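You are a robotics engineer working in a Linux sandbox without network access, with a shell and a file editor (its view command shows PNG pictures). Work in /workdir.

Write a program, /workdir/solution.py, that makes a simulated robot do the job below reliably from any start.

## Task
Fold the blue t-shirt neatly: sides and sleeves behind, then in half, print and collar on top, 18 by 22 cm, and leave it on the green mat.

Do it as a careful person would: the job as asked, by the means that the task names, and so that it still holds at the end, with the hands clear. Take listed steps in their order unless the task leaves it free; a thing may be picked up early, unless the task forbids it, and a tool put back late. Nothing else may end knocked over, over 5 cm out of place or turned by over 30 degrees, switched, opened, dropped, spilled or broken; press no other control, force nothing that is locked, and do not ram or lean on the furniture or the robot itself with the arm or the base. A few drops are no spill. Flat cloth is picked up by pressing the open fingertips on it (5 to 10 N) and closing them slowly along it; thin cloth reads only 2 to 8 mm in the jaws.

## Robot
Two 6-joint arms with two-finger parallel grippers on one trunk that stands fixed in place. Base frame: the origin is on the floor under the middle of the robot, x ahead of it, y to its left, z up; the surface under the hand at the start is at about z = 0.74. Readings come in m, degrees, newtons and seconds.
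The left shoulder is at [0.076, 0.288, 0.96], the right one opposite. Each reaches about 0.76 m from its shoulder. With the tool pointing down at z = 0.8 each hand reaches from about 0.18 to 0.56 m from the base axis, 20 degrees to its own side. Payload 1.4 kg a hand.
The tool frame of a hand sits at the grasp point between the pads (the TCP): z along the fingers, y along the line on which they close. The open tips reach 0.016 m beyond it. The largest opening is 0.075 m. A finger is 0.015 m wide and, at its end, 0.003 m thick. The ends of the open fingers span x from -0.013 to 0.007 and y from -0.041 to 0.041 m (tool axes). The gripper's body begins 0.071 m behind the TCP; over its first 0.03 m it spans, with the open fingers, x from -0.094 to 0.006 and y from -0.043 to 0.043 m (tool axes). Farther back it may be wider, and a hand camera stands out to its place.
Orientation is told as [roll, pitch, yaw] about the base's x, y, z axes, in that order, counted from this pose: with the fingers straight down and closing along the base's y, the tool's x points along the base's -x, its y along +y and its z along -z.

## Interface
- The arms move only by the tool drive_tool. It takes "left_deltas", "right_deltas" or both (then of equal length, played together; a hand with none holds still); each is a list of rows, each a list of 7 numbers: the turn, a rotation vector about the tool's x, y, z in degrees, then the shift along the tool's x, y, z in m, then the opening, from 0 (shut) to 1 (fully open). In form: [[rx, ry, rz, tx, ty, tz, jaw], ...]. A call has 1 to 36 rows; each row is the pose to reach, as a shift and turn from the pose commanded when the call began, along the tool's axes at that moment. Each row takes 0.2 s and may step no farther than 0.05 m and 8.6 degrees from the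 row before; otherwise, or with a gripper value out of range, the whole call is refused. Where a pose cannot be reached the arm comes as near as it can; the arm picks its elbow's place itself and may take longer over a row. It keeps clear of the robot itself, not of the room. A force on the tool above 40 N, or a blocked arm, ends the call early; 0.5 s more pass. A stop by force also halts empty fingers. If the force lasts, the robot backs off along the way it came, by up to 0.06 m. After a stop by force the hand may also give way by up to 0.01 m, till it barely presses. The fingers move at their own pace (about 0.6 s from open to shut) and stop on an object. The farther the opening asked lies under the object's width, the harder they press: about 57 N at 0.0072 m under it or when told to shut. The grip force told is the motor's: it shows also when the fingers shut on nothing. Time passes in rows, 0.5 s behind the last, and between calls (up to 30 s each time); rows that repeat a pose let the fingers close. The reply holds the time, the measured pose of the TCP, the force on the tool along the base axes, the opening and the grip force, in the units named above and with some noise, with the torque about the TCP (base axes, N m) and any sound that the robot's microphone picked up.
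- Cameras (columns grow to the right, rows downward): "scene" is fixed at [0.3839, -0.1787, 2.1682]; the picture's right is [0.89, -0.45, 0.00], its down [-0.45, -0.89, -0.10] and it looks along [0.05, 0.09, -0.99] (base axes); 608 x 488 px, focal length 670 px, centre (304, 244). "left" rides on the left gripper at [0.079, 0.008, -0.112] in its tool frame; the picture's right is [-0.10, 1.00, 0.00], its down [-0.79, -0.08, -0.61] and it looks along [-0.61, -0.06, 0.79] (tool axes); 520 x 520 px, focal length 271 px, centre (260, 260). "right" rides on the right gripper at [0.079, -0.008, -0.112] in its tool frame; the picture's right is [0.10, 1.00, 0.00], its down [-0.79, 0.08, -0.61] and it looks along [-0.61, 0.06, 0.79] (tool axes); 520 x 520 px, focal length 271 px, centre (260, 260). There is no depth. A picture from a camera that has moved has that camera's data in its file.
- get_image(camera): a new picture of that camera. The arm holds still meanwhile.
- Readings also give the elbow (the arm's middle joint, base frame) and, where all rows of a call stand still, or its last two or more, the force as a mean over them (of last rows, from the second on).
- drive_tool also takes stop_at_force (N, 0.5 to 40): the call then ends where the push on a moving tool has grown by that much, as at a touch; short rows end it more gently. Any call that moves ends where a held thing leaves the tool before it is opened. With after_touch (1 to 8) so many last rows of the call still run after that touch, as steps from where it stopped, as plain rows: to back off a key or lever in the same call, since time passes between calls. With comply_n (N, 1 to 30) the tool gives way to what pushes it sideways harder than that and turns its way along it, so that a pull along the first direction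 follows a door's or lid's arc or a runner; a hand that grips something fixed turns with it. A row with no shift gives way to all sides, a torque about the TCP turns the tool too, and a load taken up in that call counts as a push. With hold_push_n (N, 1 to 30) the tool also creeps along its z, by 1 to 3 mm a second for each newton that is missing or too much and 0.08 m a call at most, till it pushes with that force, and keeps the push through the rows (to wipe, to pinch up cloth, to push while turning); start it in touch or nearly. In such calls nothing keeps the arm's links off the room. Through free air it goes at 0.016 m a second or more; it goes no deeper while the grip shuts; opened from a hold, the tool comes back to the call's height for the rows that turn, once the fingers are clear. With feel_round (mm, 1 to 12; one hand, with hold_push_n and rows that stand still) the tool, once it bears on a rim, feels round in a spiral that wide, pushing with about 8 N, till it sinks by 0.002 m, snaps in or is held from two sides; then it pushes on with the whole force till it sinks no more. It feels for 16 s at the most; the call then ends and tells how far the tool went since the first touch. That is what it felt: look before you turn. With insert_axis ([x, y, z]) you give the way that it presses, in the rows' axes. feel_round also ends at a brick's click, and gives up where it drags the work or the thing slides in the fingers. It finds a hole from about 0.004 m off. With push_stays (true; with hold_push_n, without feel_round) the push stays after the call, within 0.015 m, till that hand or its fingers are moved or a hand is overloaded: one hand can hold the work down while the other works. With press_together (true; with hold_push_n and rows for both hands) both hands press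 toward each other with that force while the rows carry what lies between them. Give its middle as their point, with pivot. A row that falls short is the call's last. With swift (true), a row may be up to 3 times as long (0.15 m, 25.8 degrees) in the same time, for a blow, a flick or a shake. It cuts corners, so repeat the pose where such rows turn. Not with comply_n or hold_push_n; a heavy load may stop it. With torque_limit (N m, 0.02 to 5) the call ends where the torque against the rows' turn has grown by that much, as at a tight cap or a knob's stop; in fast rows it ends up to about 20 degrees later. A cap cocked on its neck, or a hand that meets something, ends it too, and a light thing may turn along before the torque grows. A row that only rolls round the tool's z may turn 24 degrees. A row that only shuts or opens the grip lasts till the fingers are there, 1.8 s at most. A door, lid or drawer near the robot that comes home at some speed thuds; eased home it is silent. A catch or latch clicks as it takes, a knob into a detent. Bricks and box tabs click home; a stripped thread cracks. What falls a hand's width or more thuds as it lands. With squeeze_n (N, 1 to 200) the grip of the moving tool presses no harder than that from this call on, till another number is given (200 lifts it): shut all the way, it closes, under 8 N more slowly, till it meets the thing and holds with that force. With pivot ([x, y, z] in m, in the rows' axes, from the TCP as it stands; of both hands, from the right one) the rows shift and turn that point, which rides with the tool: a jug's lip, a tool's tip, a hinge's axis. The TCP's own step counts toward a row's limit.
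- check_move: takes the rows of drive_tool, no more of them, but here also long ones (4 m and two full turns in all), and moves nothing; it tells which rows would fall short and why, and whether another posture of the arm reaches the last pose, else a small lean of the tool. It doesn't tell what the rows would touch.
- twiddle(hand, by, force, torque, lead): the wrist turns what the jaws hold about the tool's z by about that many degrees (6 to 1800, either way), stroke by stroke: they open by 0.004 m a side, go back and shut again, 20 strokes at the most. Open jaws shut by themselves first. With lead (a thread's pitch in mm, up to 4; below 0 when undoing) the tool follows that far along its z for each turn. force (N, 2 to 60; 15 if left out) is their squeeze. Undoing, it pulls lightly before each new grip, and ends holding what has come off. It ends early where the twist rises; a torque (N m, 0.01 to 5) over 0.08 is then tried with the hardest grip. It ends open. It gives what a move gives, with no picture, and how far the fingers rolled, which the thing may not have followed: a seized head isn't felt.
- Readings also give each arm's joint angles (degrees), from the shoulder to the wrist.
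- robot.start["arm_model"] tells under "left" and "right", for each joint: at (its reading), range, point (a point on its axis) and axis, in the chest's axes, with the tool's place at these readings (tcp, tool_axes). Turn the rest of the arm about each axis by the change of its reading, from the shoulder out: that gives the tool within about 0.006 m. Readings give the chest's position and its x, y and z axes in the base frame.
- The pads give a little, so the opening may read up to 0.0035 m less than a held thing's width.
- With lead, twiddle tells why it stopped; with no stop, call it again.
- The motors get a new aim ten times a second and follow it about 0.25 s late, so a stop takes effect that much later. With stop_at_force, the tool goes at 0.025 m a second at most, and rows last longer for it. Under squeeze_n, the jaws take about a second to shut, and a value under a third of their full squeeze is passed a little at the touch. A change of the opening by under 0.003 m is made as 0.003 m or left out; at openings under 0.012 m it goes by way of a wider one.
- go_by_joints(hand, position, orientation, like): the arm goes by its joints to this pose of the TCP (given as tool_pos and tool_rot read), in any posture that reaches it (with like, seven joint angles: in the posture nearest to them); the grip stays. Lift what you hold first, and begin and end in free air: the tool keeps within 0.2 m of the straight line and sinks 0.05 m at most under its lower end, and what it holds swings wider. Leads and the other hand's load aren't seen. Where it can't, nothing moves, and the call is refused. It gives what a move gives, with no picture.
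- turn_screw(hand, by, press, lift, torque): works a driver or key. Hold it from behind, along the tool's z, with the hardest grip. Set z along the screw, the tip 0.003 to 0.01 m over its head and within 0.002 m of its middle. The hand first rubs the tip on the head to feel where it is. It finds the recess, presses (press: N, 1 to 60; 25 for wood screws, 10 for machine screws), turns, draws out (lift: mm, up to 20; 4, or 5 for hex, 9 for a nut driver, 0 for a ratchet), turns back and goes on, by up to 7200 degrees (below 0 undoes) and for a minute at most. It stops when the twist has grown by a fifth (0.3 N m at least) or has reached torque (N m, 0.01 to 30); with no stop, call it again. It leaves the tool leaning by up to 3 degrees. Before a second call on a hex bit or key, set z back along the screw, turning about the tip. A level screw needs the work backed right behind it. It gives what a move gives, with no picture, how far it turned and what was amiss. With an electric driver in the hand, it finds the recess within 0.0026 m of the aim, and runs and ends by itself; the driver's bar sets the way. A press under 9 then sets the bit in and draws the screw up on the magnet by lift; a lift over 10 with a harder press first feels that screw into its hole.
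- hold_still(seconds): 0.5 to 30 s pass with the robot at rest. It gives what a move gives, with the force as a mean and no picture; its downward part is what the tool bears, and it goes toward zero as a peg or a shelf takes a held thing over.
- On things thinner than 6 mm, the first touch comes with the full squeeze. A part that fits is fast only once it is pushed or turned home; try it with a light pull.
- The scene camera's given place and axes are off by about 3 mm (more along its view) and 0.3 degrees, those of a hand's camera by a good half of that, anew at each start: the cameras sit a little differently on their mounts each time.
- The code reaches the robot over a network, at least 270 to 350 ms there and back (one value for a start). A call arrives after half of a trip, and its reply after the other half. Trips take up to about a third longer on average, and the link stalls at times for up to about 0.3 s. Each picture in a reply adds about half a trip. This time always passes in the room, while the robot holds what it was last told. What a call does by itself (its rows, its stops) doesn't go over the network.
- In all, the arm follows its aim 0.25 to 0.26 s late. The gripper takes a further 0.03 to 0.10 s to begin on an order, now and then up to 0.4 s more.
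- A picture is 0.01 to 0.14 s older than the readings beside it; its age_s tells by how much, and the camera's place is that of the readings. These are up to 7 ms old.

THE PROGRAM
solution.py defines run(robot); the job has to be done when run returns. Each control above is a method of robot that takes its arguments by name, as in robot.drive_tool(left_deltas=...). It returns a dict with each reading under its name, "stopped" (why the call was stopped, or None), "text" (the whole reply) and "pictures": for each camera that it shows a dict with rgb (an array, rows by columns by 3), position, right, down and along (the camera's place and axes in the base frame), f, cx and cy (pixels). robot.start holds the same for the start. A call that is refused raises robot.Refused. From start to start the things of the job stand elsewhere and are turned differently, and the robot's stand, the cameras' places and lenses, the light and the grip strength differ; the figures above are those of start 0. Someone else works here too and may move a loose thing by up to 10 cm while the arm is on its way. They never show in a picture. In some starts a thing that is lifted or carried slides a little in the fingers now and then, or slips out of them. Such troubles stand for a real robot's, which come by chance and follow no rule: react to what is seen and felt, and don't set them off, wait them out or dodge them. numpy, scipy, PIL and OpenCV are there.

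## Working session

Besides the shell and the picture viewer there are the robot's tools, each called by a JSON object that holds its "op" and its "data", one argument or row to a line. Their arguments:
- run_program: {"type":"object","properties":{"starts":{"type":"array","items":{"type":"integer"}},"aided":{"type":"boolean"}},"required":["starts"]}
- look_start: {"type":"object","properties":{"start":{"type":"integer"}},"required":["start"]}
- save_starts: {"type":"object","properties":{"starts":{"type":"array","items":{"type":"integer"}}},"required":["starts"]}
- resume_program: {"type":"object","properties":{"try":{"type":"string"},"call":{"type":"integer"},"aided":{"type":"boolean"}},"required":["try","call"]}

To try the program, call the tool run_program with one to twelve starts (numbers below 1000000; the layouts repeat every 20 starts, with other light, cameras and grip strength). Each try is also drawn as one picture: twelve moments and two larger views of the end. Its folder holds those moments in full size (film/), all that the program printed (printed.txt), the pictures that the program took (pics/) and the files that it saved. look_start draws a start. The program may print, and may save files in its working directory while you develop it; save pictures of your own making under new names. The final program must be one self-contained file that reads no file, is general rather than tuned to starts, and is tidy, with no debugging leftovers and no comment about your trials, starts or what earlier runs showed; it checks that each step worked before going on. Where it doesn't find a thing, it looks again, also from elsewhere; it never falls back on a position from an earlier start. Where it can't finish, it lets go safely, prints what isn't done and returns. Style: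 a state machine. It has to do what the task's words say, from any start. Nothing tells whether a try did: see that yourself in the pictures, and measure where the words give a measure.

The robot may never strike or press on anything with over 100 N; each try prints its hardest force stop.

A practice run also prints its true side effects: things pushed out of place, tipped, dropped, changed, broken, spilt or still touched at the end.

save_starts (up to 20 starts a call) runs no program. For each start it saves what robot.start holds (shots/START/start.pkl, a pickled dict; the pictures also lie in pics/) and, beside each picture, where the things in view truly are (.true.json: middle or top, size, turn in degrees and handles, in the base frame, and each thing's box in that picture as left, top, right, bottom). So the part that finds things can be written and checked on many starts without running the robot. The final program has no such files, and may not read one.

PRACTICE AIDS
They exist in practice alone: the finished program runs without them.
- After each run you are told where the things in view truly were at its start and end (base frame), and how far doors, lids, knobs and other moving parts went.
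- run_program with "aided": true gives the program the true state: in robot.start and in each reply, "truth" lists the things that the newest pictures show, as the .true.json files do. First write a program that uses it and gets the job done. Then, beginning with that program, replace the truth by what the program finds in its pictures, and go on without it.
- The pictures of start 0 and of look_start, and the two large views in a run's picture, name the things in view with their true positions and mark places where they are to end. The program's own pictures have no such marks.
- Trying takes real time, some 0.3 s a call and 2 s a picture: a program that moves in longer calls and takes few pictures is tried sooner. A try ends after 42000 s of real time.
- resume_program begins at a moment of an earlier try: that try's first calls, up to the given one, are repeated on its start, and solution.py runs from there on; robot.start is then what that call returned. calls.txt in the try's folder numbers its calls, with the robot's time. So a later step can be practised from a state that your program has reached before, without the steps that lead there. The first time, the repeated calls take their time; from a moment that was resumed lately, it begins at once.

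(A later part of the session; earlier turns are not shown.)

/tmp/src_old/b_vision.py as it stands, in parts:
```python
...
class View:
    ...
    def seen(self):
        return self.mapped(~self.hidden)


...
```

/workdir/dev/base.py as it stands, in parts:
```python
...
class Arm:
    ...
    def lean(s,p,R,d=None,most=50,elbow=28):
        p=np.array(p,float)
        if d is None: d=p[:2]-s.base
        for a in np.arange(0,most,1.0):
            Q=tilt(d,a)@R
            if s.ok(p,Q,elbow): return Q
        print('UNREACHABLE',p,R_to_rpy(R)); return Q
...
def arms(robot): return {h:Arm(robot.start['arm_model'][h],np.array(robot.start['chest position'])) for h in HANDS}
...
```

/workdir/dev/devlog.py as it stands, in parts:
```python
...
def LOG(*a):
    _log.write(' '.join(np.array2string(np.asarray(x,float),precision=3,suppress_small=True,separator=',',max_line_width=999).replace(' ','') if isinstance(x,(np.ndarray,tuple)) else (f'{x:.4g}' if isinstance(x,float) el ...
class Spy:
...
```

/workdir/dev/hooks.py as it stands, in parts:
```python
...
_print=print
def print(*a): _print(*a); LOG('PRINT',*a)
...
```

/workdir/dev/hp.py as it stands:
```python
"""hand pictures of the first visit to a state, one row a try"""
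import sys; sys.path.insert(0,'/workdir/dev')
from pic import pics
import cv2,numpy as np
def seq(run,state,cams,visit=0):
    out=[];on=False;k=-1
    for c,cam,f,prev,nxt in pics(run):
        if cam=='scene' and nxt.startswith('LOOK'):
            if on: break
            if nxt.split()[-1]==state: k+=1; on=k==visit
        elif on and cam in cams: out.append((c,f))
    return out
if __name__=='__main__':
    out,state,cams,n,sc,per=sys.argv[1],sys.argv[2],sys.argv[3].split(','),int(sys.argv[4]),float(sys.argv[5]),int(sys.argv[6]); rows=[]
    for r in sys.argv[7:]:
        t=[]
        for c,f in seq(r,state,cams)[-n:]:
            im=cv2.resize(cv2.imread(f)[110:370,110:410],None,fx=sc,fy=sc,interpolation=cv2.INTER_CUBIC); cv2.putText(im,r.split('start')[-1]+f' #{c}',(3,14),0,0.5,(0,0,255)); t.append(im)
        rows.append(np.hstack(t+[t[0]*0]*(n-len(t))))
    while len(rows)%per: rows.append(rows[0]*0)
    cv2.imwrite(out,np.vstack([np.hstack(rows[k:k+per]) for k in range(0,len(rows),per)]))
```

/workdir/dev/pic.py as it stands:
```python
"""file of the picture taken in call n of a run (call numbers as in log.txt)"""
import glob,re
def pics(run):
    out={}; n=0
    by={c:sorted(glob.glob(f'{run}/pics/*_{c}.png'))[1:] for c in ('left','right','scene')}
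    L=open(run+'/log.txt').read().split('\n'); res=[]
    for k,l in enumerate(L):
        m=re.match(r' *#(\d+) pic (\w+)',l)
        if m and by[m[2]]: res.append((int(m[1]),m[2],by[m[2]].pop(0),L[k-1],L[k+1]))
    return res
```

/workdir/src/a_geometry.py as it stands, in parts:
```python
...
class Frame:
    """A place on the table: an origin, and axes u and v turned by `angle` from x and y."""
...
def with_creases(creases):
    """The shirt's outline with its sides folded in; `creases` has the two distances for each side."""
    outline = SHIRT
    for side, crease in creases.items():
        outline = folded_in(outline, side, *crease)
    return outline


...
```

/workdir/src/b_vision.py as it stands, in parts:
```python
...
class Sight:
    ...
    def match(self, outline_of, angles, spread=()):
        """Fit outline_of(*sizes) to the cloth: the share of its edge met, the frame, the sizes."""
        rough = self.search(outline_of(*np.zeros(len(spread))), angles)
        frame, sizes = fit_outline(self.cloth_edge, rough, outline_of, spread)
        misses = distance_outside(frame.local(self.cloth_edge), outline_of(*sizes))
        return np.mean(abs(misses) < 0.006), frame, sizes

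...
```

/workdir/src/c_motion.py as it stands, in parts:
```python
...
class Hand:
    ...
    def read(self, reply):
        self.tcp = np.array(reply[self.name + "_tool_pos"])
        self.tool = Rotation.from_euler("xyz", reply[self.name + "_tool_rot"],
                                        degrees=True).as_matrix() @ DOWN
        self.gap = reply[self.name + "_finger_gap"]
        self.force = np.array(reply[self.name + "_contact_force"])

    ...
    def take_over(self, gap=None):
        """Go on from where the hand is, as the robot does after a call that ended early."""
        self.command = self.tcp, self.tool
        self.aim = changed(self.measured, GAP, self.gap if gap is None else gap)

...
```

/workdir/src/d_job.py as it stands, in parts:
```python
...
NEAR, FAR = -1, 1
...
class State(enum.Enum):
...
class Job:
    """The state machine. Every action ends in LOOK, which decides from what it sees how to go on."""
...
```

View /tmp/s.png

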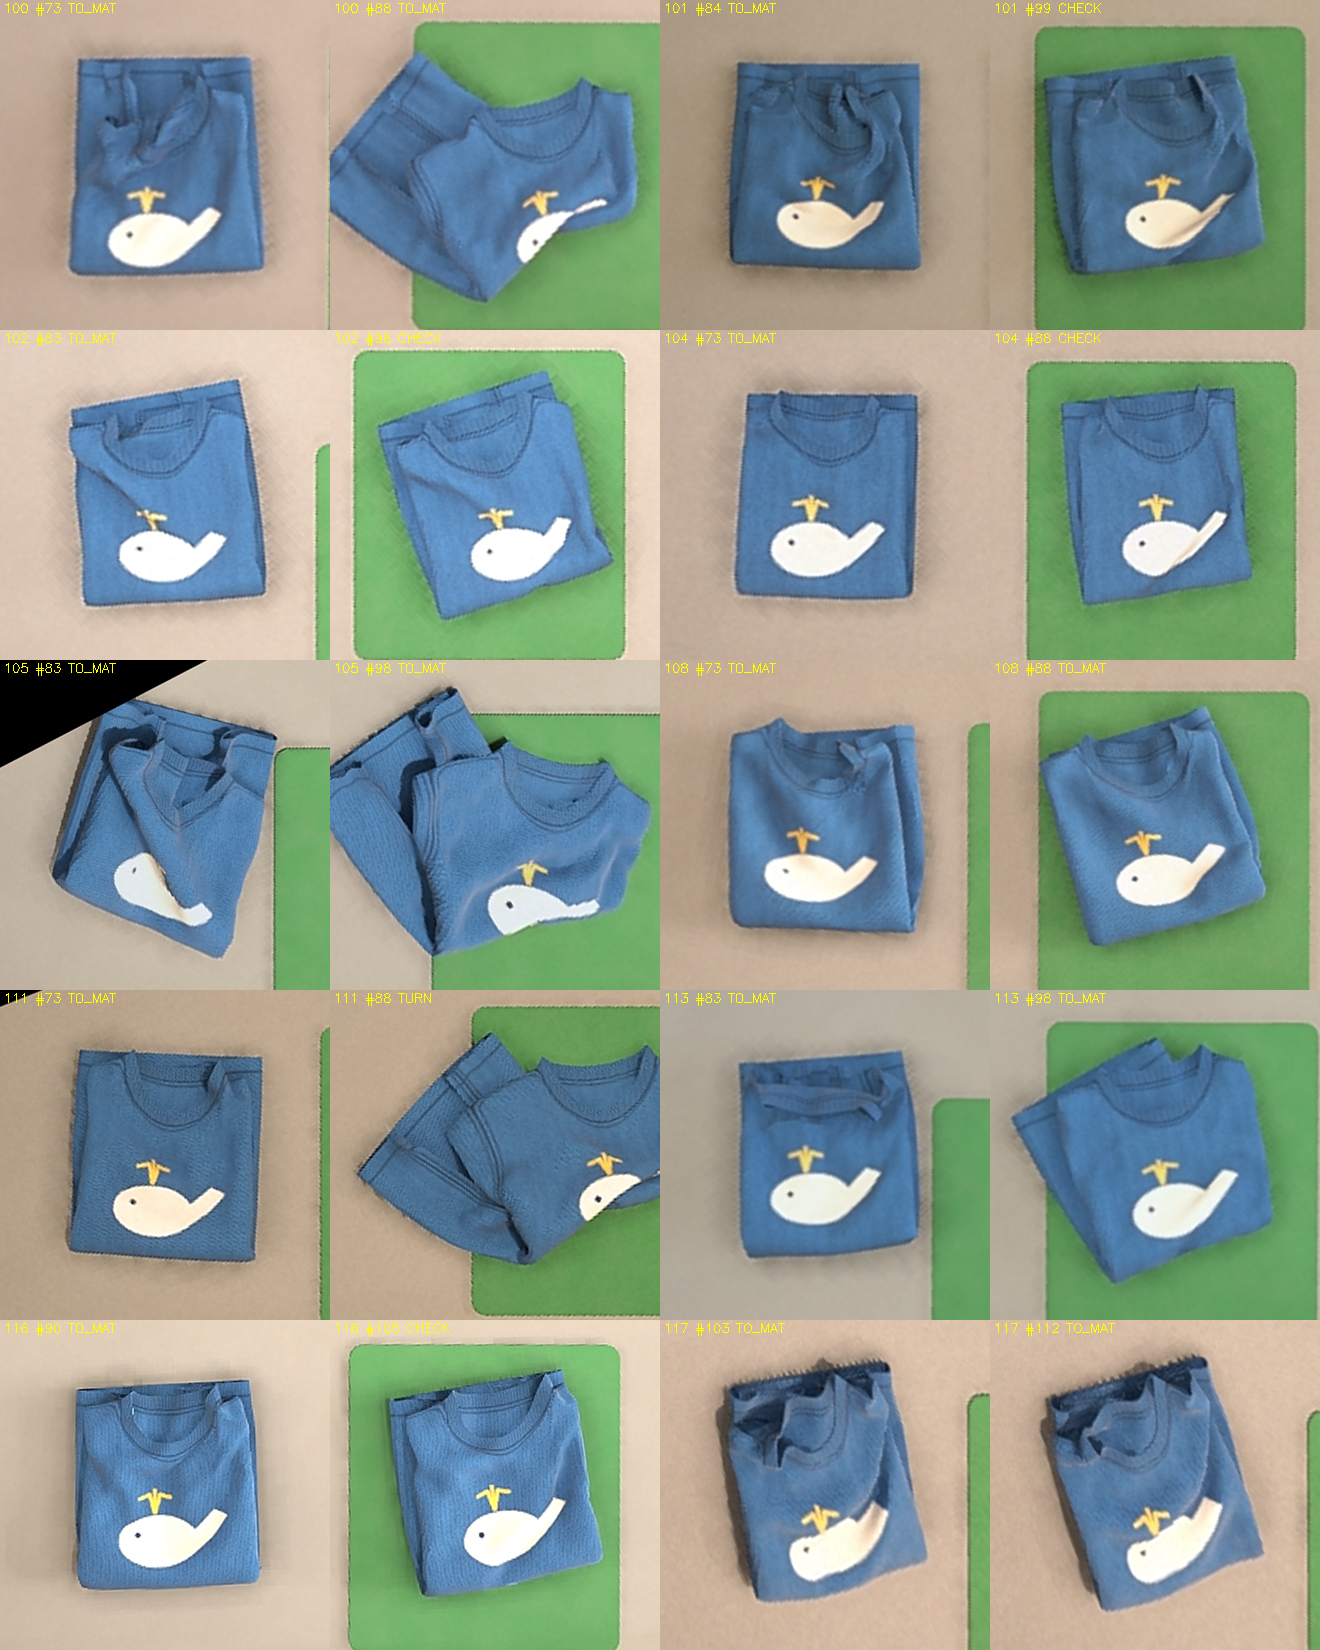

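```bash
cd /workdir && for s in 100 101 105 113 117 104 111; do echo == $s; awk '/-> FOLD_HALF/{f=1} f{print} /-> TO_MAT/{if(f) exit}' runs/009_start$s/log.txt | grep -v "pic " | sed 's/ F\[[^]]*\]//g' | cut -c1-200 | grep -E "LOOK|seen|TOOK|PRINT|rows=(1[0-9]|2[0-9]) .* g0.00|left the" ; done; python dev/hp.py /tmp/h.png FOLD_HALF left,right 6 0.8 1 runs/009_start{100,101,105,113,117,104,111}
```

```text
== 100
LOOK [0.687,0.001] 88.36 near [0.086,0.094] far [0.092,0.099] in 0.971 out 0.004746 size None mat [0.549,-0.307] -> FOLD_HALF
  seen left [-0.02,0.004]
  seen right [-0.,0.006]
  seen left [-0.011,-0.002]
  seen right [-0.002,-0.005]
  TOOK left want 0.028 depth 0.02902 gap 0.001 at [0.067,0.405] edge [0.084,0.428] pose [0.28,0.06,0.741,-101.639,-2.221,-28.13,0.]
  TOOK right want 0.028 depth 0.02691 gap 0.0024 at [-0.064,0.408] edge [-0.079,0.43] pose [0.272,-0.051,0.741,98.361,-0.609,28.211,0.]
   #67 t=157.9 rows=24 l:[0.6256,0.0662,0.7963][20.4,-30.6,-107.0] g0.001 r:[0.6034,-0.0818,0.7912][-13.9,-32.1,99.5] g0.0024 
LOOK [0.573,0.001] 90 near [0.086,0.094] far [0.092,0.099] in 0.5484 out 0.001561 size [0.198,0.222] mat [0.549,-0.307] -> TO_MAT
== 101
LOOK [0.699,0.01] 90.94 near [0.088,0.091] far [0.097,0.102] in 1 out 0.003133 size None mat [0.552,-0.304] -> FOLD_HALF
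  seen left [-0.012,0.001]
  seen right [0.006,0.008]
  seen left [-0.003,-0.001]
  seen right [-0.002,-0.003]
  TOOK left want 0.028 depth 0.03007 gap 0.0031 at [0.07,0.406] edge [0.087,0.427] pose [0.29,0.061,0.741,-99.063,-0.954,-28.202,0.]
  TOOK right want 0.028 depth 0.0281 gap 0.0031 at [-0.055,0.408] edge [-0.076,0.431] pose [0.283,-0.046,0.741,100.937,-1.876,28.155,0.]
   #78 t=191.9 rows=24 l:[0.6329,0.0843,0.796][19.6,-30.8,-104.9] g0.0031 r:[0.6201,-0.054,0.7927][-18.3,-32.5,101.5] g0.0031 
LOOK [0.585,0.01] 90 near [0.088,0.091] far [0.097,0.102] in 0.9699 out 0.00149 size [0.196,0.21] mat [0.552,-0.304] -> TO_MAT
== 105
LOOK [0.677,0.05] 85.95 near [0.101,0.086] far [0.083,0.105] in 0.6564 out 0.01671 size None mat [0.499,-0.197] -> FOLD_HALF
  seen left [-0.02,-0.012]
  seen right [0.017,-0.013]
  seen left [-0.002,-0.012]
  seen right [0.005,-0.004]
  TOOK left want 0.028 depth 0.021 gap 0.0025 at [0.077,0.403] edge [0.09,0.426] pose [0.292,0.135,0.741,-104.051,-3.403,-28.012,0.]
  TOOK right want 0.028 depth 0.021 gap 0.0016 at [-0.064,0.421] edge [-0.071,0.435] pose [0.266,0.032,0.741,95.949,0.579,28.212,0.]
   #77 t=179.4 rows=24 l:[0.6562,0.1241,0.7999][25.5,-29.8,-110.9] g0.0025 r:[0.6229,-0.0144,0.7984][-24.3,-34.0,106.5] g0.0016 
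LOOK [0.581,0.056] 74.65 near [0.101,0.086] far [0.083,0.105] in 0.7143 out 0.0007484 size [0.197,0.237] mat [0.499,-0.197] -> TO_MAT
== 113
LOOK [0.72,0.069] 94.53 near [0.094,0.095] far [0.078,0.088] in 1 out 0.003753 size None mat [0.509,-0.2] -> FOLD_HALF
  seen left [0.004,0.005]
  seen right [0.,0.009]
  seen left [0.004,-0.003]
  seen right [-0.002,-0.004]
  TOOK left want 0.028 depth 0.02968 gap 0.0024 at [0.055,0.409] edge [0.073,0.433] pose [0.303,0.095,0.741,-95.473,0.813,-28.206,0.]
  TOOK right want 0.028 depth 0.02902 gap 0.0026 at [-0.065,0.406] edge [-0.08,0.429] pose [0.312,-0.028,0.741,104.527,-3.635,27.983,0.]
   #77 t=192.1 rows=24 l:[0.6428,0.1371,0.7913][18.4,-28.4,-100.3] g0.0024 r:[0.6454,-0.024,0.7938][-33.2,-30.7,113.9] g0.0024 
LOOK [0.611,0.05] 94.09 near [0.094,0.095] far [0.078,0.088] in 0.8151 out 0.001367 size [0.188,0.204] mat [0.509,-0.2] -> TO_MAT
== 117
LOOK [0.688,0.103] 98.98 near [0.089,0.1] far [0.084,0.09] in 0.566 out 0.001564 size None mat [0.496,-0.206] -> FOLD_HALF
  seen left [0.001,-0.002]
  seen right [0.009,-0.012]
  seen left [0.004,-0.005]
  seen right [-0.002,-0.01]
  TOOK left want 0.028 depth 0.02612 gap 0.0021 at [0.064,0.412] edge [0.075,0.432] pose [0.273,0.104,0.741,-91.017,3.003,-28.058,0.]
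  TOOK right want 0.028 depth 0.021 gap 0 at [-0.07,0.406] edge [-0.085,0.428] pose [0.308,-0.018,0.741,108.983,-5.799,27.616,0.]
  seen right [0.009,-0.017]
  seen right [-0.002,0.001]
  TOOK right want 0.032 depth 0.03003 gap 0 at [-0.086,0.43] edge [-0.085,0.428] pose [0.292,-0.038,0.741,108.983,-5.799,27.616,0.]
  seen right [0.009,-0.012]
  seen right [-0.002,-0.004]
  TOOK right want 0.036 depth 0.03185 gap 0.0034 at [-0.067,0.398] edge [-0.085,0.428] pose [0.316,-0.015,0.741,108.983,-5.799,27.616,0.]
   #97 t=217.5 rows=24 l:[0.6124,0.1739,0.7944][5.9,-29.8,-87.0] g0.0021 r:[0.6443,0.0176,0.7953][-39.8,-29.9,123.1] g0.0032 
LOOK [0.565,0.084] 100.6 near [0.089,0.1] far [0.084,0.09] in 0.8214 out 0.0006776 size [0.181,0.228] mat [0.496,-0.206] -> TO_MAT
== 104
LOOK [0.69,0.018] 92.79 near [0.085,0.084] far [0.094,0.088] in 0.9952 out 0.002112 size None mat [0.55,-0.302] -> FOLD_HALF
  seen left [-0.004,-0.002]
  seen right [-0.005,0.002]
  seen left [0.001,-0.005]
  seen right [-0.,-0.006]
  TOOK left want 0.028 depth 0.02762 gap 0.0024 at [0.054,0.409] edge [0.073,0.433] pose [0.281,0.049,0.741,-97.206,-0.04,-28.218,0.]
  TOOK right want 0.028 depth 0.02802 gap 0.0028 at [-0.051,0.41] edge [-0.069,0.436] pose [0.281,-0.058,0.741,102.794,-2.787,28.08,0.]
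   #67 t=166.4 rows=24 l:[0.6373,0.0803,0.793][20.1,-31.4,-104.0] g0.0024 r:[0.6286,-0.0576,0.7979][-24.0,-31.9,108.5] g0.0028 
LOOK [0.584,0.019] 89.13 near [0.085,0.084] far [0.094,0.088] in 0.9071 out 0.001332 size [0.184,0.21] mat [0.55,-0.302] -> TO_MAT
== 111
LOOK [0.692,-0.008] 90.19 near [0.089,0.091] far [0.095,0.094] in 0.9859 out 0.002203 size None mat [0.558,-0.305] -> FOLD_HALF
  seen left [0.001,0.005]
  seen right [0.013,0.005]
  seen left [-0.001,-0.004]
  seen right [0.005,-0.004]
  TOOK left want 0.028 depth 0.02988 gap 0.003 at [0.065,0.407] edge [0.079,0.43] pose [0.279,0.057,0.741,-99.811,-1.322,-28.187,0.]
  TOOK right want 0.028 depth 0.02461 gap 0.0024 at [-0.059,0.414] edge [-0.076,0.431] pose [0.273,-0.055,0.741,100.189,-1.508,28.178,0.]
   #67 t=151.1 rows=24 l:[0.6288,0.0714,0.7935][19.2,-32.1,-104.3] g0.003 r:[0.6141,-0.0699,0.7931][-19.4,-28.0,108.9] g0.0024 
LOOK [0.584,-0.005] 87.58 near [0.089,0.091] far [0.095,0.094] in 1 out 0.0008878 size [0.193,0.21] mat [0.558,-0.305] -> TO_MAT
```

View /tmp/h.png

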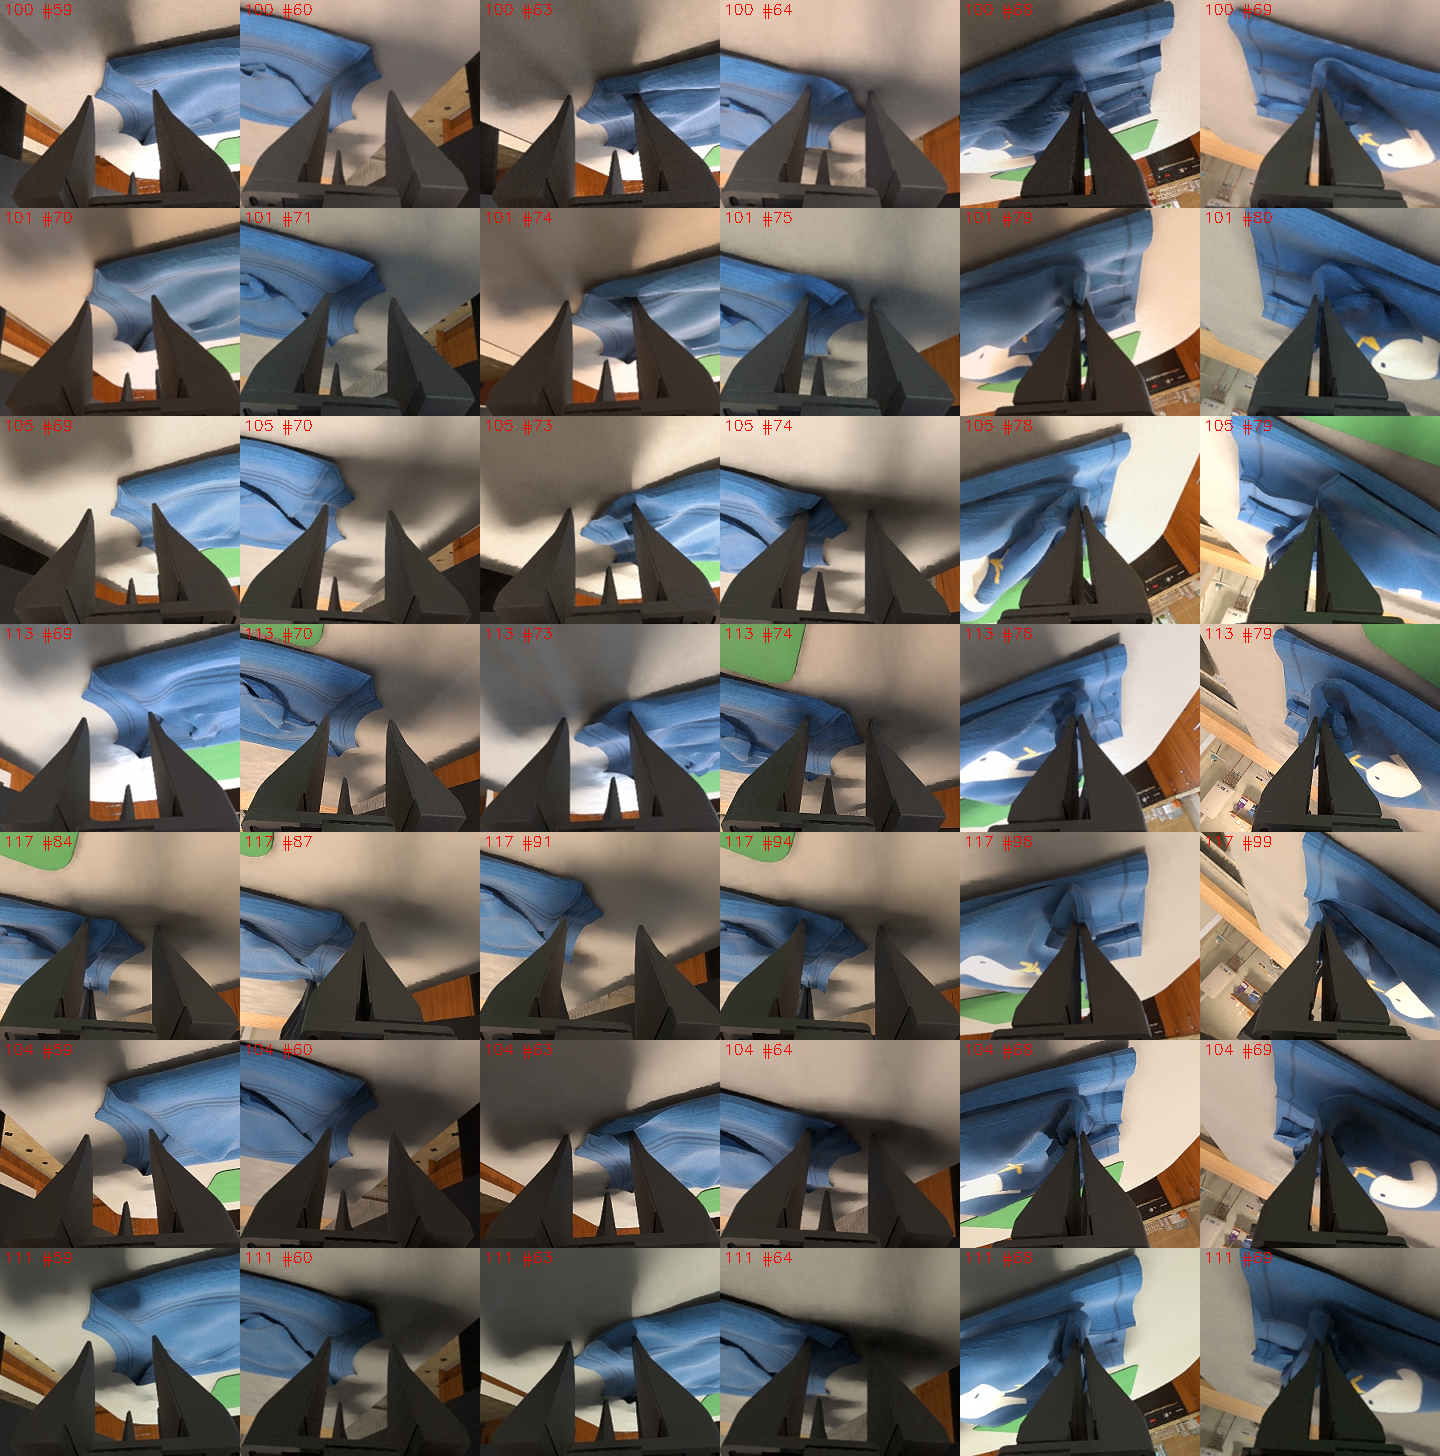

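```bash
cd /workdir && cat > dev/mkres.py <<'EOF'
"""table of job states at the park call before each LOOK, for resumed tries"""
import sys,re,glob,ast
T={}; first=sys.argv[1].split(',')
for run in sys.argv[2:]:
    L=open(run+'/log.txt').read().split('\n'); cal=[]; seen=set(); t=None; looks=[]
    for k,l in enumerate(L):
        if l.startswith('cal'): cal.append(eval(l.split()[2]))
        m=re.match(r' *#(\d+) t=([\d.]+).*l:(\[[^]]*\])',l)
        if m: call,t,pos=int(m[1]),float(m[2]),eval(m[3])
        else:
            m=re.match(r' *#(\d+) t=([\d.]+)',l)
            if m: call,t=int(m[1]),float(m[2])
        if l.startswith('LOOK'):
            w=l.split(); st=w[-1]
            if st in first and st not in seen:
                seen.add(st)
                T[t]=dict(name=run.split('/')[-1],cal=cal[-2:],origin=eval(w[1]),angle=float(w[2]),near=eval(w[4]),far=eval(w[6]),halving=st in('TO_MAT','CHECK'))
                print(run.split('/')[-1],st,'call',call,'t',t,len(cal))
open('dev/restab.py','w').write('RESUME='+repr(T)+'\n')
EOF
python dev/mkres.py FOLD_HALF,TO_MAT runs/009_start*
cat > dev/resume.py <<'EOF'
def run(robot):
    t=min(RESUME,key=lambda t:abs(t-robot.start['time_s'])); S=RESUME[t]
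    spy=Spy(robot); spy.start=dict(robot.start); spy.start.setdefault('arm_model',MODEL)
    LOG('RESUME',S['name'],robot.start['time_s'],t); _print(S['name'])
    if 'vary' in globals(): vary(S['name'])
    job=Job(spy)
    for h,e in zip(job.arms.hands,S['cal']): h.wrist_error=np.radians(e); h.take_over()
    job.shirt=Frame(S['origin'],S['angle']); job.creases={NEAR:np.array(S['near']),FAR:np.array(S['far'])}
    job.outline=with_creases(job.creases); job.halving=S['halving']
    job.find=lambda:State.LOOK
    job.run()
EOF
sed -n 70,74p runs/009_start111/calls.txt | cut -c1-150; grep -n "row 5\|left the" runs/009_start1{01,16,17}/log.txt | cut -c1-330
```

```text
009_start100 FOLD_HALF call 55 t 133.0 2
009_start100 TO_MAT call 72 t 168.2 2
009_start101 FOLD_HALF call 66 t 158.2 2
009_start101 TO_MAT call 83 t 202.2 2
009_start102 FOLD_HALF call 65 t 152.8 2
009_start102 TO_MAT call 82 t 189.4 2
009_start104 FOLD_HALF call 55 t 137.2 2
009_start104 TO_MAT call 72 t 176.7 2
009_start105 FOLD_HALF call 65 t 155.3 2
009_start105 TO_MAT call 82 t 189.4 2
009_start108 FOLD_HALF call 55 t 140.4 2
009_start108 TO_MAT call 72 t 184.8 2
009_start111 FOLD_HALF call 55 t 127.4 2
009_start111 TO_MAT call 72 t 162.1 2
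009_start113 FOLD_HALF call 65 t 162.9 2
009_start113 TO_MAT call 82 t 203.0 2
009_start116 FOLD_HALF call 61 t 145.9 2
009_start116 TO_MAT call 89 t 212.7 2
009_start117 FOLD_HALF call 65 t 154.8 2
009_start117 TO_MAT call 102 t 228.3 2
70 154.6 s drive_tool
71 156.1 s drive_tool
72 162.1 s drive_tool
73 162.5 s get_image
74 167.6 s drive_tool
runs/009_start101/log.txt:60:   #38 t=89.1 rows=7 l:[0.5713,0.2541,0.7602][1.6,2.5,91.3] F[0.3,-0.2,0.1] g0.0059 r:[0.4789,-0.0645,0.7602][2.7,0.2,85.8] F[2.9,2.3,0.8] g0.0066 stopped in row 5 (right hand): the held thing left the tool; the commanded pose is now the measured one
runs/009_start101/log.txt:61:PRINT Could not fold the far side and sleeve behind: stopped in row 5 (right hand): the held thing left the tool; the commanded pose is now the measured one
runs/009_start116/log.txt:110:   #71 t=171.2 rows=7 l:[0.291,0.0614,0.759][7.3,-31.2,-101.2] F[1.0,0.0,1.1] g0.0076 r:[0.2947,-0.079,0.7579][-7.8,-30.3,106.8] F[0.3,0.2,0.3] g0.0065 stopped in row 5 (left hand): the held thing left the tool; the commanded pose is now the measured one
runs/009_start116/log.txt:111:PRINT Could not fold the shirt in half: stopped in row 5 (left hand): the held thing left the tool; the commanded pose is now the measured one
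runs/009_start117/log.txt:164:   #110 t=242.2 rows=7 r:[0.5516,0.0113,0.7637][4.2,-25.0,13.0] F[2.8,2.1,0.4] g0.0083 stopped in row 5 (right hand): the held thing left the tool; the commanded pose is now the measured one
runs/009_start117/log.txt:165:PRINT Could not lay the folded shirt on the mat: stopped in row 5 (right hand): the held thing left the tool; the commanded pose is now the measured one
runs/009_start117/log.txt:200:   #134 t=296.0 rows=7 r:[0.5709,-0.2419,0.7663][6.5,-15.7,30.2] F[3.6,-0.1,1.0] g0.008 stopped in row 5 (right hand): the held thing left the tool; the commanded pose is now the measured one
runs/009_start117/log.txt:201:PRINT Could not lay the folded shirt on the mat: stopped in row 5 (right hand): the held thing left the tool; the commanded pose is now the measured one
```

```bash
cd /workdir && cat > /tmp/sh.py <<'EOF'
import sys; sys.path.insert(0,'/workdir/dev')
from pic import pics
import cv2,numpy as np
tiles=[]
for run,cs in (('runs/009_start105',(66,69,70)),('runs/009_start117',(66,69,70))):
    row=[]
    for c,cam,f,_,_ in pics(run):
        if c in cs:
            im=cv2.imread(f); rgb=im[...,::-1].astype(np.float32)
            logs=np.log(cv2.GaussianBlur(rgb,(0,0),0.8)+8); r,g,b=logs.transpose(2,0,1)
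            m=(b-r>0.22)
            if cam=='scene':
                ys,xs=np.nonzero(cv2.erode(m.astype(np.uint8),np.ones((15,15)))); cy,cx=int(np.median(ys)),int(np.median(xs)); sl=np.s_[max(cy-100,0):max(cy-100,0)+200,cx-100:cx+100]
            else: sl=np.s_[120:380,130:390]
            a=cv2.resize(im[sl],(400,400),interpolation=cv2.INTER_NEAREST)
            d=cv2.resize(np.clip((b-r)[sl]*255,0,255).astype(np.uint8),(400,400),interpolation=cv2.INTER_NEAREST)
            d=cv2.applyColorMap(d,cv2.COLORMAP_JET)
            mm=cv2.resize(m[sl].astype(np.uint8),(400,400),interpolation=cv2.INTER_NEAREST)
            cs_,_=cv2.findContours(mm,cv2.RETR_LIST,cv2.CHAIN_APPROX_NONE); cv2.drawContours(a,cs_,-1,(0,0,255),1)
            row.append(np.vstack([a,d]))
    tiles.append(np.hstack(row))
cv2.imwrite('/tmp/sh.png',np.vstack(tiles))
EOF
python /tmp/sh.py
```

```text
(no output)
```

View /tmp/sh.png

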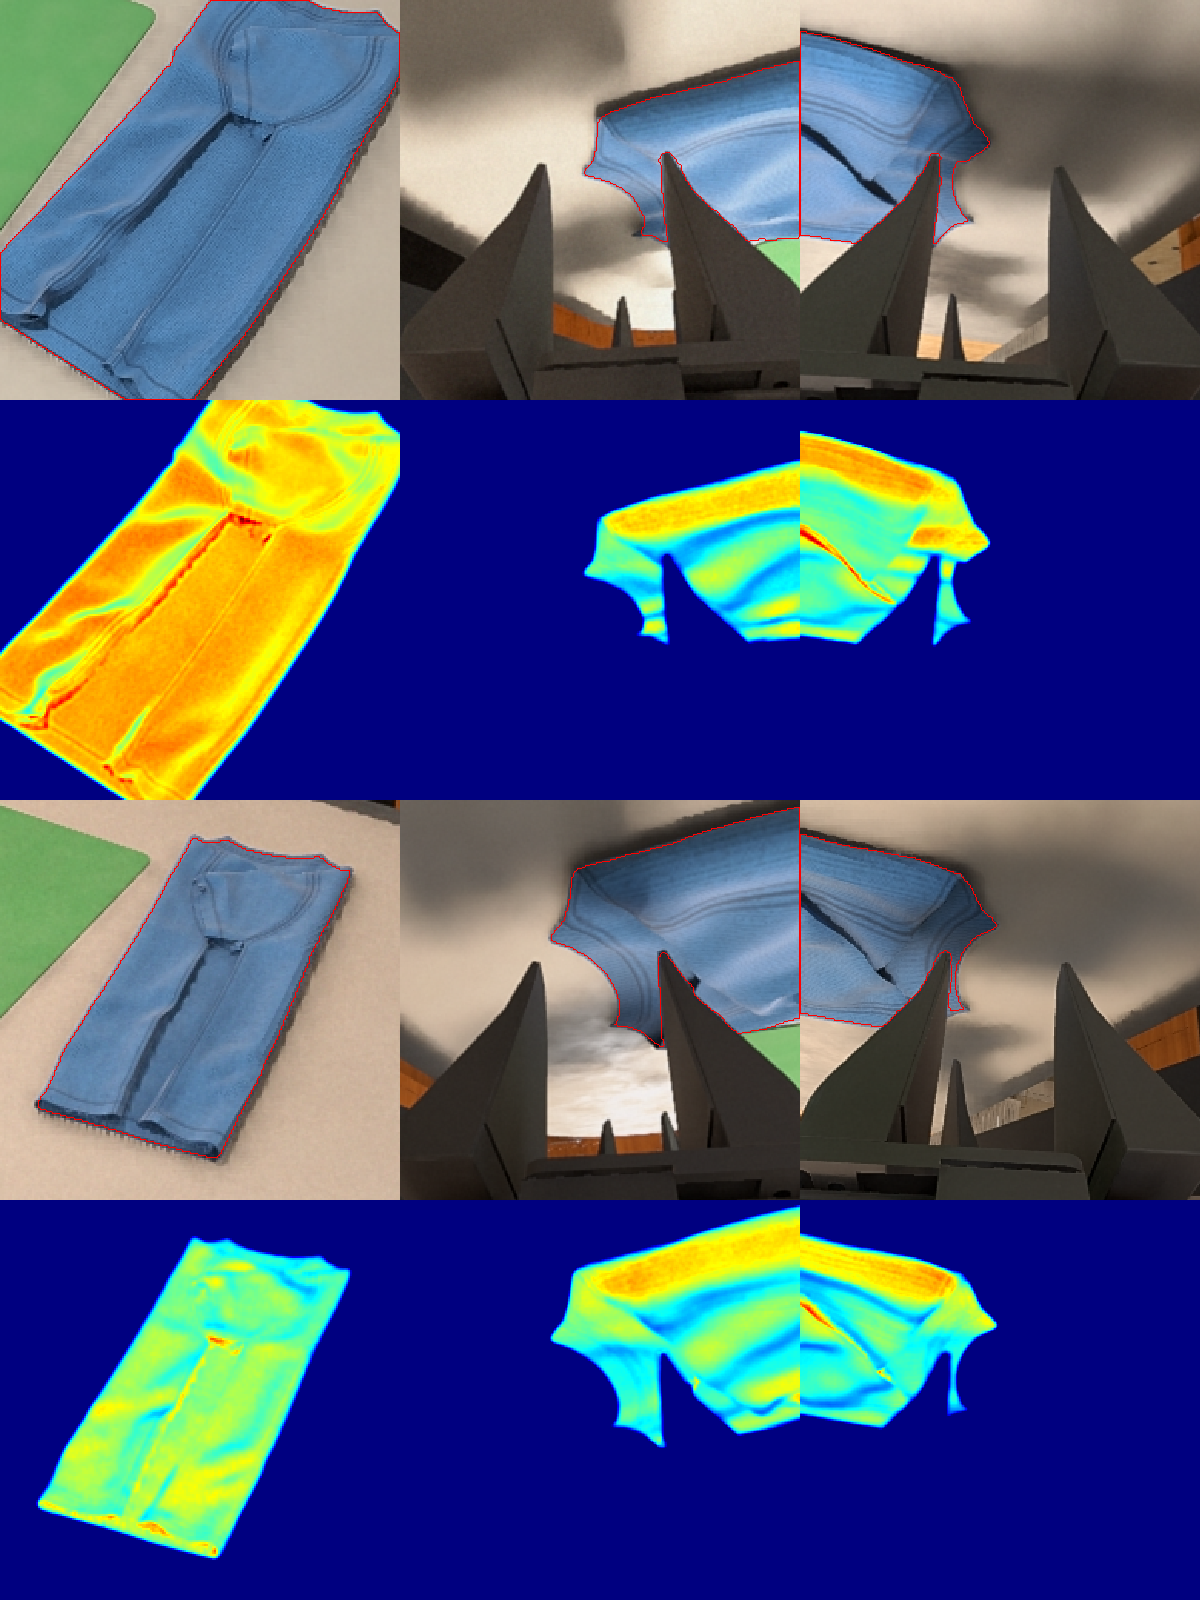

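```bash
cd /workdir && cat dev/common.py | head -40; cat runs/009_start100/pics/$(ls runs/009_start100/pics | grep left.json | tail -1); grep -n "#5[6-9]\|#6[0-7]" runs/009_start100/log.txt | cut -c1-250
```

```text
import numpy as np, cv2, pickle, json
from scipy.spatial.transform import Rotation as Rot
def load(i):
    d=pickle.load(open(f'/workdir/shots/{i}/start.pkl','rb'))
    t=json.load(open(f'/workdir/shots/{i}/pics/000_scene.true.json'))
    return d,{x['name']:x for x in t['things']}
def project(pic,P):
    d=np.asarray(P)-np.asarray(pic['position'])
    z=d@np.asarray(pic['along'])
    return np.stack([pic['cx']+pic['f']*(d@np.asarray(pic['right']))/z, pic['cy']+pic['f']*(d@np.asarray(pic['down']))/z],-1),z
def topdown(pic,x0=0.05,x1=0.95,y0=-0.65,y1=0.75,res=0.0015,z=0.742):
    # up = +x, left = +y
    xs=np.arange(x1,x0,-res); ys=np.arange(y1,y0,-res)
    X,Y=np.meshgrid(xs,ys,indexing='ij')
    uv,zz=project(pic,np.stack([X,Y,np.full_like(X,z)],-1))
    uv[zz<=0.01]=-10
    return cv2.remap(pic['rgb'],(uv[...,0]-0.5).astype(np.float32),(uv[...,1]-0.5).astype(np.float32),cv2.INTER_CUBIC)
def loadpic(path):
    p=json.load(open(path.replace('.png','.json')))
    p['rgb']=cv2.imread(path)[...,::-1].copy()
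    return p
{"position": [0.631, 0.193, 0.8492], "right": [0.9198, -0.1851, 0.346], "down": [-0.3881, -0.2986, 0.8719], "along": [-0.0581, -0.9362, -0.3466], "f": 271.2, "cx": 260.0, "cy": 260.0, "age_s": 0.107}84:   #56 pic scene
86:   #57 t=139.5 rows=25 l:[0.2734,0.1083,0.798][7.0,-29.7,-102.1] F[-0.4,-0.1,2.6] g0.0415 r:[0.257,-0.0838,0.8067][-0.7,-28.4,95.3] F[0.9,-0.6,2.2] g0.0394 
87:   #58 pic scene
88:   #59 pic left
90:   #60 pic right
92:   #61 t=143.6 rows=8 l:[0.2675,0.0815,0.7641][7.7,-31.5,-104.4] F[-6.1,10.3,28.5] g0.0413 r:[0.261,-0.0716,0.7578][-2.2,-29.3,97.0] F[-0.2,-2.8,13.5] g0.0394 
93:   #62 t=145.5 rows=5 l:[0.2693,0.082,0.7652][7.9,-31.9,-104.4] F[-2.0,2.5,11.4] g0.0413 r:[0.261,-0.0716,0.7579][-2.2,-29.4,97.0] F[0.0,-2.8,11.8] g0.0394 
96:   #63 pic left
98:   #64 pic right
100:   #65 t=150.7 rows=7 l:[0.2803,0.0711,0.767][11.9,-33.4,-107.1] F[-2.1,2.7,11.2] g0.001 r:[0.2715,-0.0619,0.7582][-5.3,-31.1,98.7] F[-1.3,-3.9,9.7] g0.0026 
101:   #66 t=152.2 rows=3 l:[0.2793,0.0748,0.7703][5.9,-30.9,-103.8] F[-0.3,0.9,-2.6] g0.001 r:[0.2651,-0.0693,0.764][-1.2,-28.6,96.6] F[1.0,0.4,-2.4] g0.0024 
104:   #67 t=157.9 rows=24 l:[0.6256,0.0662,0.7963][20.4,-30.6,-107.0] F[-14.1,4.2,0.8] g0.001 r:[0.6034,-0.0818,0.7912][-13.9,-32.1,99.5] F[-8.0,-1.7,-0.6] g0.0024 
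```

```bash
cd /workdir && python - <<'EOF'
import glob,re
for r in sorted(glob.glob('runs/009_start*')):
    out={'left':[], 'right':[]}; st=''; cal=[]
    for l in open(r+'/log.txt'):
        if l.startswith('cal'): cal.append(l.split()[2])
        if l.startswith('LOOK'): st=l.split()[-1]
        if 'pressed' in l:
            w=l.split(); p=eval(w[2]); out[w[1]].append(f"{st.replace('FOLD_','')[:3]}{(p[2]-0.74)*1000:3.0f}")
    for h,c in zip(out,cal): print(r[-3:],h[0],c.ljust(24),' '.join(out[h]))
EOF
```

```text
100 l [3.548,-0.36,1.453]      NEA  1 DRA  3 FAR  5 TUR  5 HAL 13
100 r [-1.222,1.172,-2.677]    NEA  3 DRA  6 FAR  1 TUR  5 HAL  5 TO_  7 TO_  5
101 l [1.713,-0.977,0.294]     NEA  3 DRA  4 FAR  1 FAR  3 TUR  4 HAL 10
101 r [1.171,0.114,-5.22]      NEA  2 DRA  6 FAR  1 FAR  1 TUR  6 HAL  9 TO_  9
102 l [-1.847,1.015,0.425]     SQU  1 NEA  1 DRA  2 FAR  1 TUR  5 HAL  5
102 r [-3.91,-0.503,5.012]     SQU  3 NEA  2 DRA  5 FAR  2 TUR  4 HAL  1 TO_  6
104 l [-1.378,-0.799,-1.431]   NEA -1 DRA  3 FAR  0 TUR  4 HAL  4
104 r [-1.26,0.777,-1.78]      NEA  1 DRA  3 FAR  0 TUR  4 HAL  5 TO_  8
105 l [-1.383,-1.957,0.574]    SQU  3 NEA -2 DRA  5 FAR  2 TUR  3 HAL  6 DRA  0
105 r [3.899,1.448,1.284]      SQU 16 NEA  3 DRA  9 FAR  9 TUR 11 HAL 14 TO_ 12 TO_  5 TO_  5 DRA  7 TO_ 14
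108 l [-4.999,2.236,-2.453]    NEA  0 DRA  5 FAR  5 TUR  9 HAL -1
108 r [0.503,-0.51,-3.099]     NEA  3 DRA  7 FAR  0 TUR  3 HAL  6 TO_ 11 TO_  8
111 l [0.128,-1.134,1.548]     NEA  0 DRA  4 FAR  1 TUR  4 HAL  8 TUR  0 TUR  1 TUR  2
111 r [0.858,-0.886,3.683]     NEA  1 DRA  7 FAR  1 TUR  5 HAL  8 TO_  9 TUR  0 TUR  0 TUR  4
113 l [-3.343,1.502,-1.223]    SQU  0 NEA  0 DRA  2 FAR  2 TUR  5 HAL  1
113 r [-0.24,-1.02,0.017]      SQU 10 NEA  4 DRA  7 FAR  1 TUR  6 HAL  6 TO_  9 TO_  5 TO_  5 TO_  5
116 l [-1.843,-0.81,0.617]     SQU  0 NEA  0 DRA  2 FAR  0 TUR  4 HAL  4 HAL  4
116 r [-2.598,0.743,1.357]     SQU  1 NEA  2 DRA  5 FAR  2 TUR  5 HAL  4 HAL  4 TO_  6
117 l [1.377,-0.525,5.51]      SQU  2 NEA  1 DRA  4 FAR  0 TUR  4 HAL 10
117 r [-4.214,0.671,3.182]     SQU  6 NEA  3 DRA  7 FAR  3 TUR  6 HAL  3 HAL  3 HAL  3 TO_  7 TO_  5 TO_  8 TO_  9
```

```bash
cd /workdir && cat > /tmp/reg.py <<'EOF'
import glob,re,numpy as np
R=[]
for r in sorted(glob.glob('runs/009_start*')):
    st=''; cal=[]
    for l in open(r+'/log.txt'):
        if l.startswith('cal'): cal.append(np.radians(eval(l.split()[2])))
        if l.startswith('LOOK'): st=l.split()[-1]
        if st=='TO_MAT' and 'TOOK' in l: break
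        if 'pressed' in l:
            w=l.split(); p=np.array(eval(w[2])); k=int(w[1]=='right'); base=np.array([0.06,0.3*(1-2*k)])
            o=p[:2]-base; rr=np.linalg.norm(o); o/=rr; t=np.array([-o[1],o[0]]); lean=np.radians(p[4:6])
            R.append((r[-3:],k,st,p[2]-0.74,cal[k],rr,lean@o,lean@t,np.linalg.norm(lean)))
sts=sorted({x[2] for x in R})
def fit(names,f):
    A=np.array([[*f(*x[4:]),*[x[2]==s for s in sts]] for x in R],float); b=np.array([x[3] for x in R])
    c=np.linalg.lstsq(A,b,rcond=None)[0]; e=b-A@c
    print(dict(zip(names,np.round(c,3))),np.round(c[len(names):]*1000,1),'rms',round(e.std()*1000,2),'half',np.round([1000*v for v,x in zip(e,R) if x[2]=='FOLD_HALF']).astype(int))
print(sts,len(R))
fit(['lean'],lambda d,r,pr,pt,L:[np.sin(L)])
fit(['lean','d1pr'],lambda d,r,pr,pt,L:[np.sin(L),d[0]*np.sin(pr)])
fit(['lean','d1pr','d2pt'],lambda d,r,pr,pt,L:[np.sin(L),d[0]*np.sin(pr),d[1]*np.sin(pt)])
fit(['lean','d1pr','d2pt','d1','d1r'],lambda d,r,pr,pt,L:[np.sin(L),d[0]*np.sin(pr),d[1]*np.sin(pt),d[0],d[0]*(r-0.4)])
fit(['lean','d1pr','d2pt','d1','d1r','d1rr','d2','d3'],lambda d,r,pr,pt,L:[np.sin(L),d[0]*np.sin(pr),d[1]*np.sin(pt),d[0],d[0]*(r-0.4),d[0]*(r-0.4)**2,d[1],d[2]])
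EOF
python /tmp/reg.py
```

```text
['DRAW_IN', 'FOLD_FAR', 'FOLD_HALF', 'FOLD_NEAR', 'SQUARE', 'TO_MAT', 'TURN'] 127
{'lean': np.float64(0.011)} [3.9 0.9 0.3 0.6 2.3 3.4 5. ] rms 2.43 half [ 7 -1  4  3 -1 -5 -2 -1  0  9 -6  0  2  2 -5  0 -2 -2 -2 -2  4 -3 -2 -3]
{'lean': np.float64(0.015), 'd1pr': np.float64(0.194)} [ 4.   0.5 -0.7  0.4  2.   3.7  4.9] rms 1.64 half [ 2  0  1  1  0 -2 -1  0  0  2 -3 -1  1  0 -2  0 -1  0 -1  0  2  1  0  1]
{'lean': np.float64(0.015), 'd1pr': np.float64(0.186), 'd2pt': np.float64(0.136)} [ 4.   0.4 -0.9  0.4  2.   3.7  4.9] rms 1.59 half [ 2 -1  1  1  1 -2 -1 -1 -2  2  0 -1  0  1 -1  1 -1  0 -1  0  1  0  0  0]
{'lean': np.float64(0.015), 'd1pr': np.float64(0.156), 'd2pt': np.float64(0.132), 'd1': np.float64(0.012), 'd1r': np.float64(-0.009)} [ 4.1  0.6 -0.6  0.6  2.3  3.7  5. ] rms 1.54 half [ 2 -1  0  1  1 -1 -1 -1 -1  2  0 -1  0  1 -1  1 -1  0 -1  0  1  0  0  0]
{'lean': np.float64(0.015), 'd1pr': np.float64(0.153), 'd2pt': np.float64(0.151), 'd1': np.float64(0.018), 'd1r': np.float64(-0.027), 'd1rr': np.float64(0.061), 'd2': np.float64(0.045), 'd3': np.float64(0.008)} [ 4.1  0.6 -0.8  0.7  2.1  3.3  5.1] rms 1.33 half [ 1 -1  1  1  1 -1  0 -1  0  0 -1  0  1  1 -1  2  0 -1  0 -1  1  0  0  0]
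```

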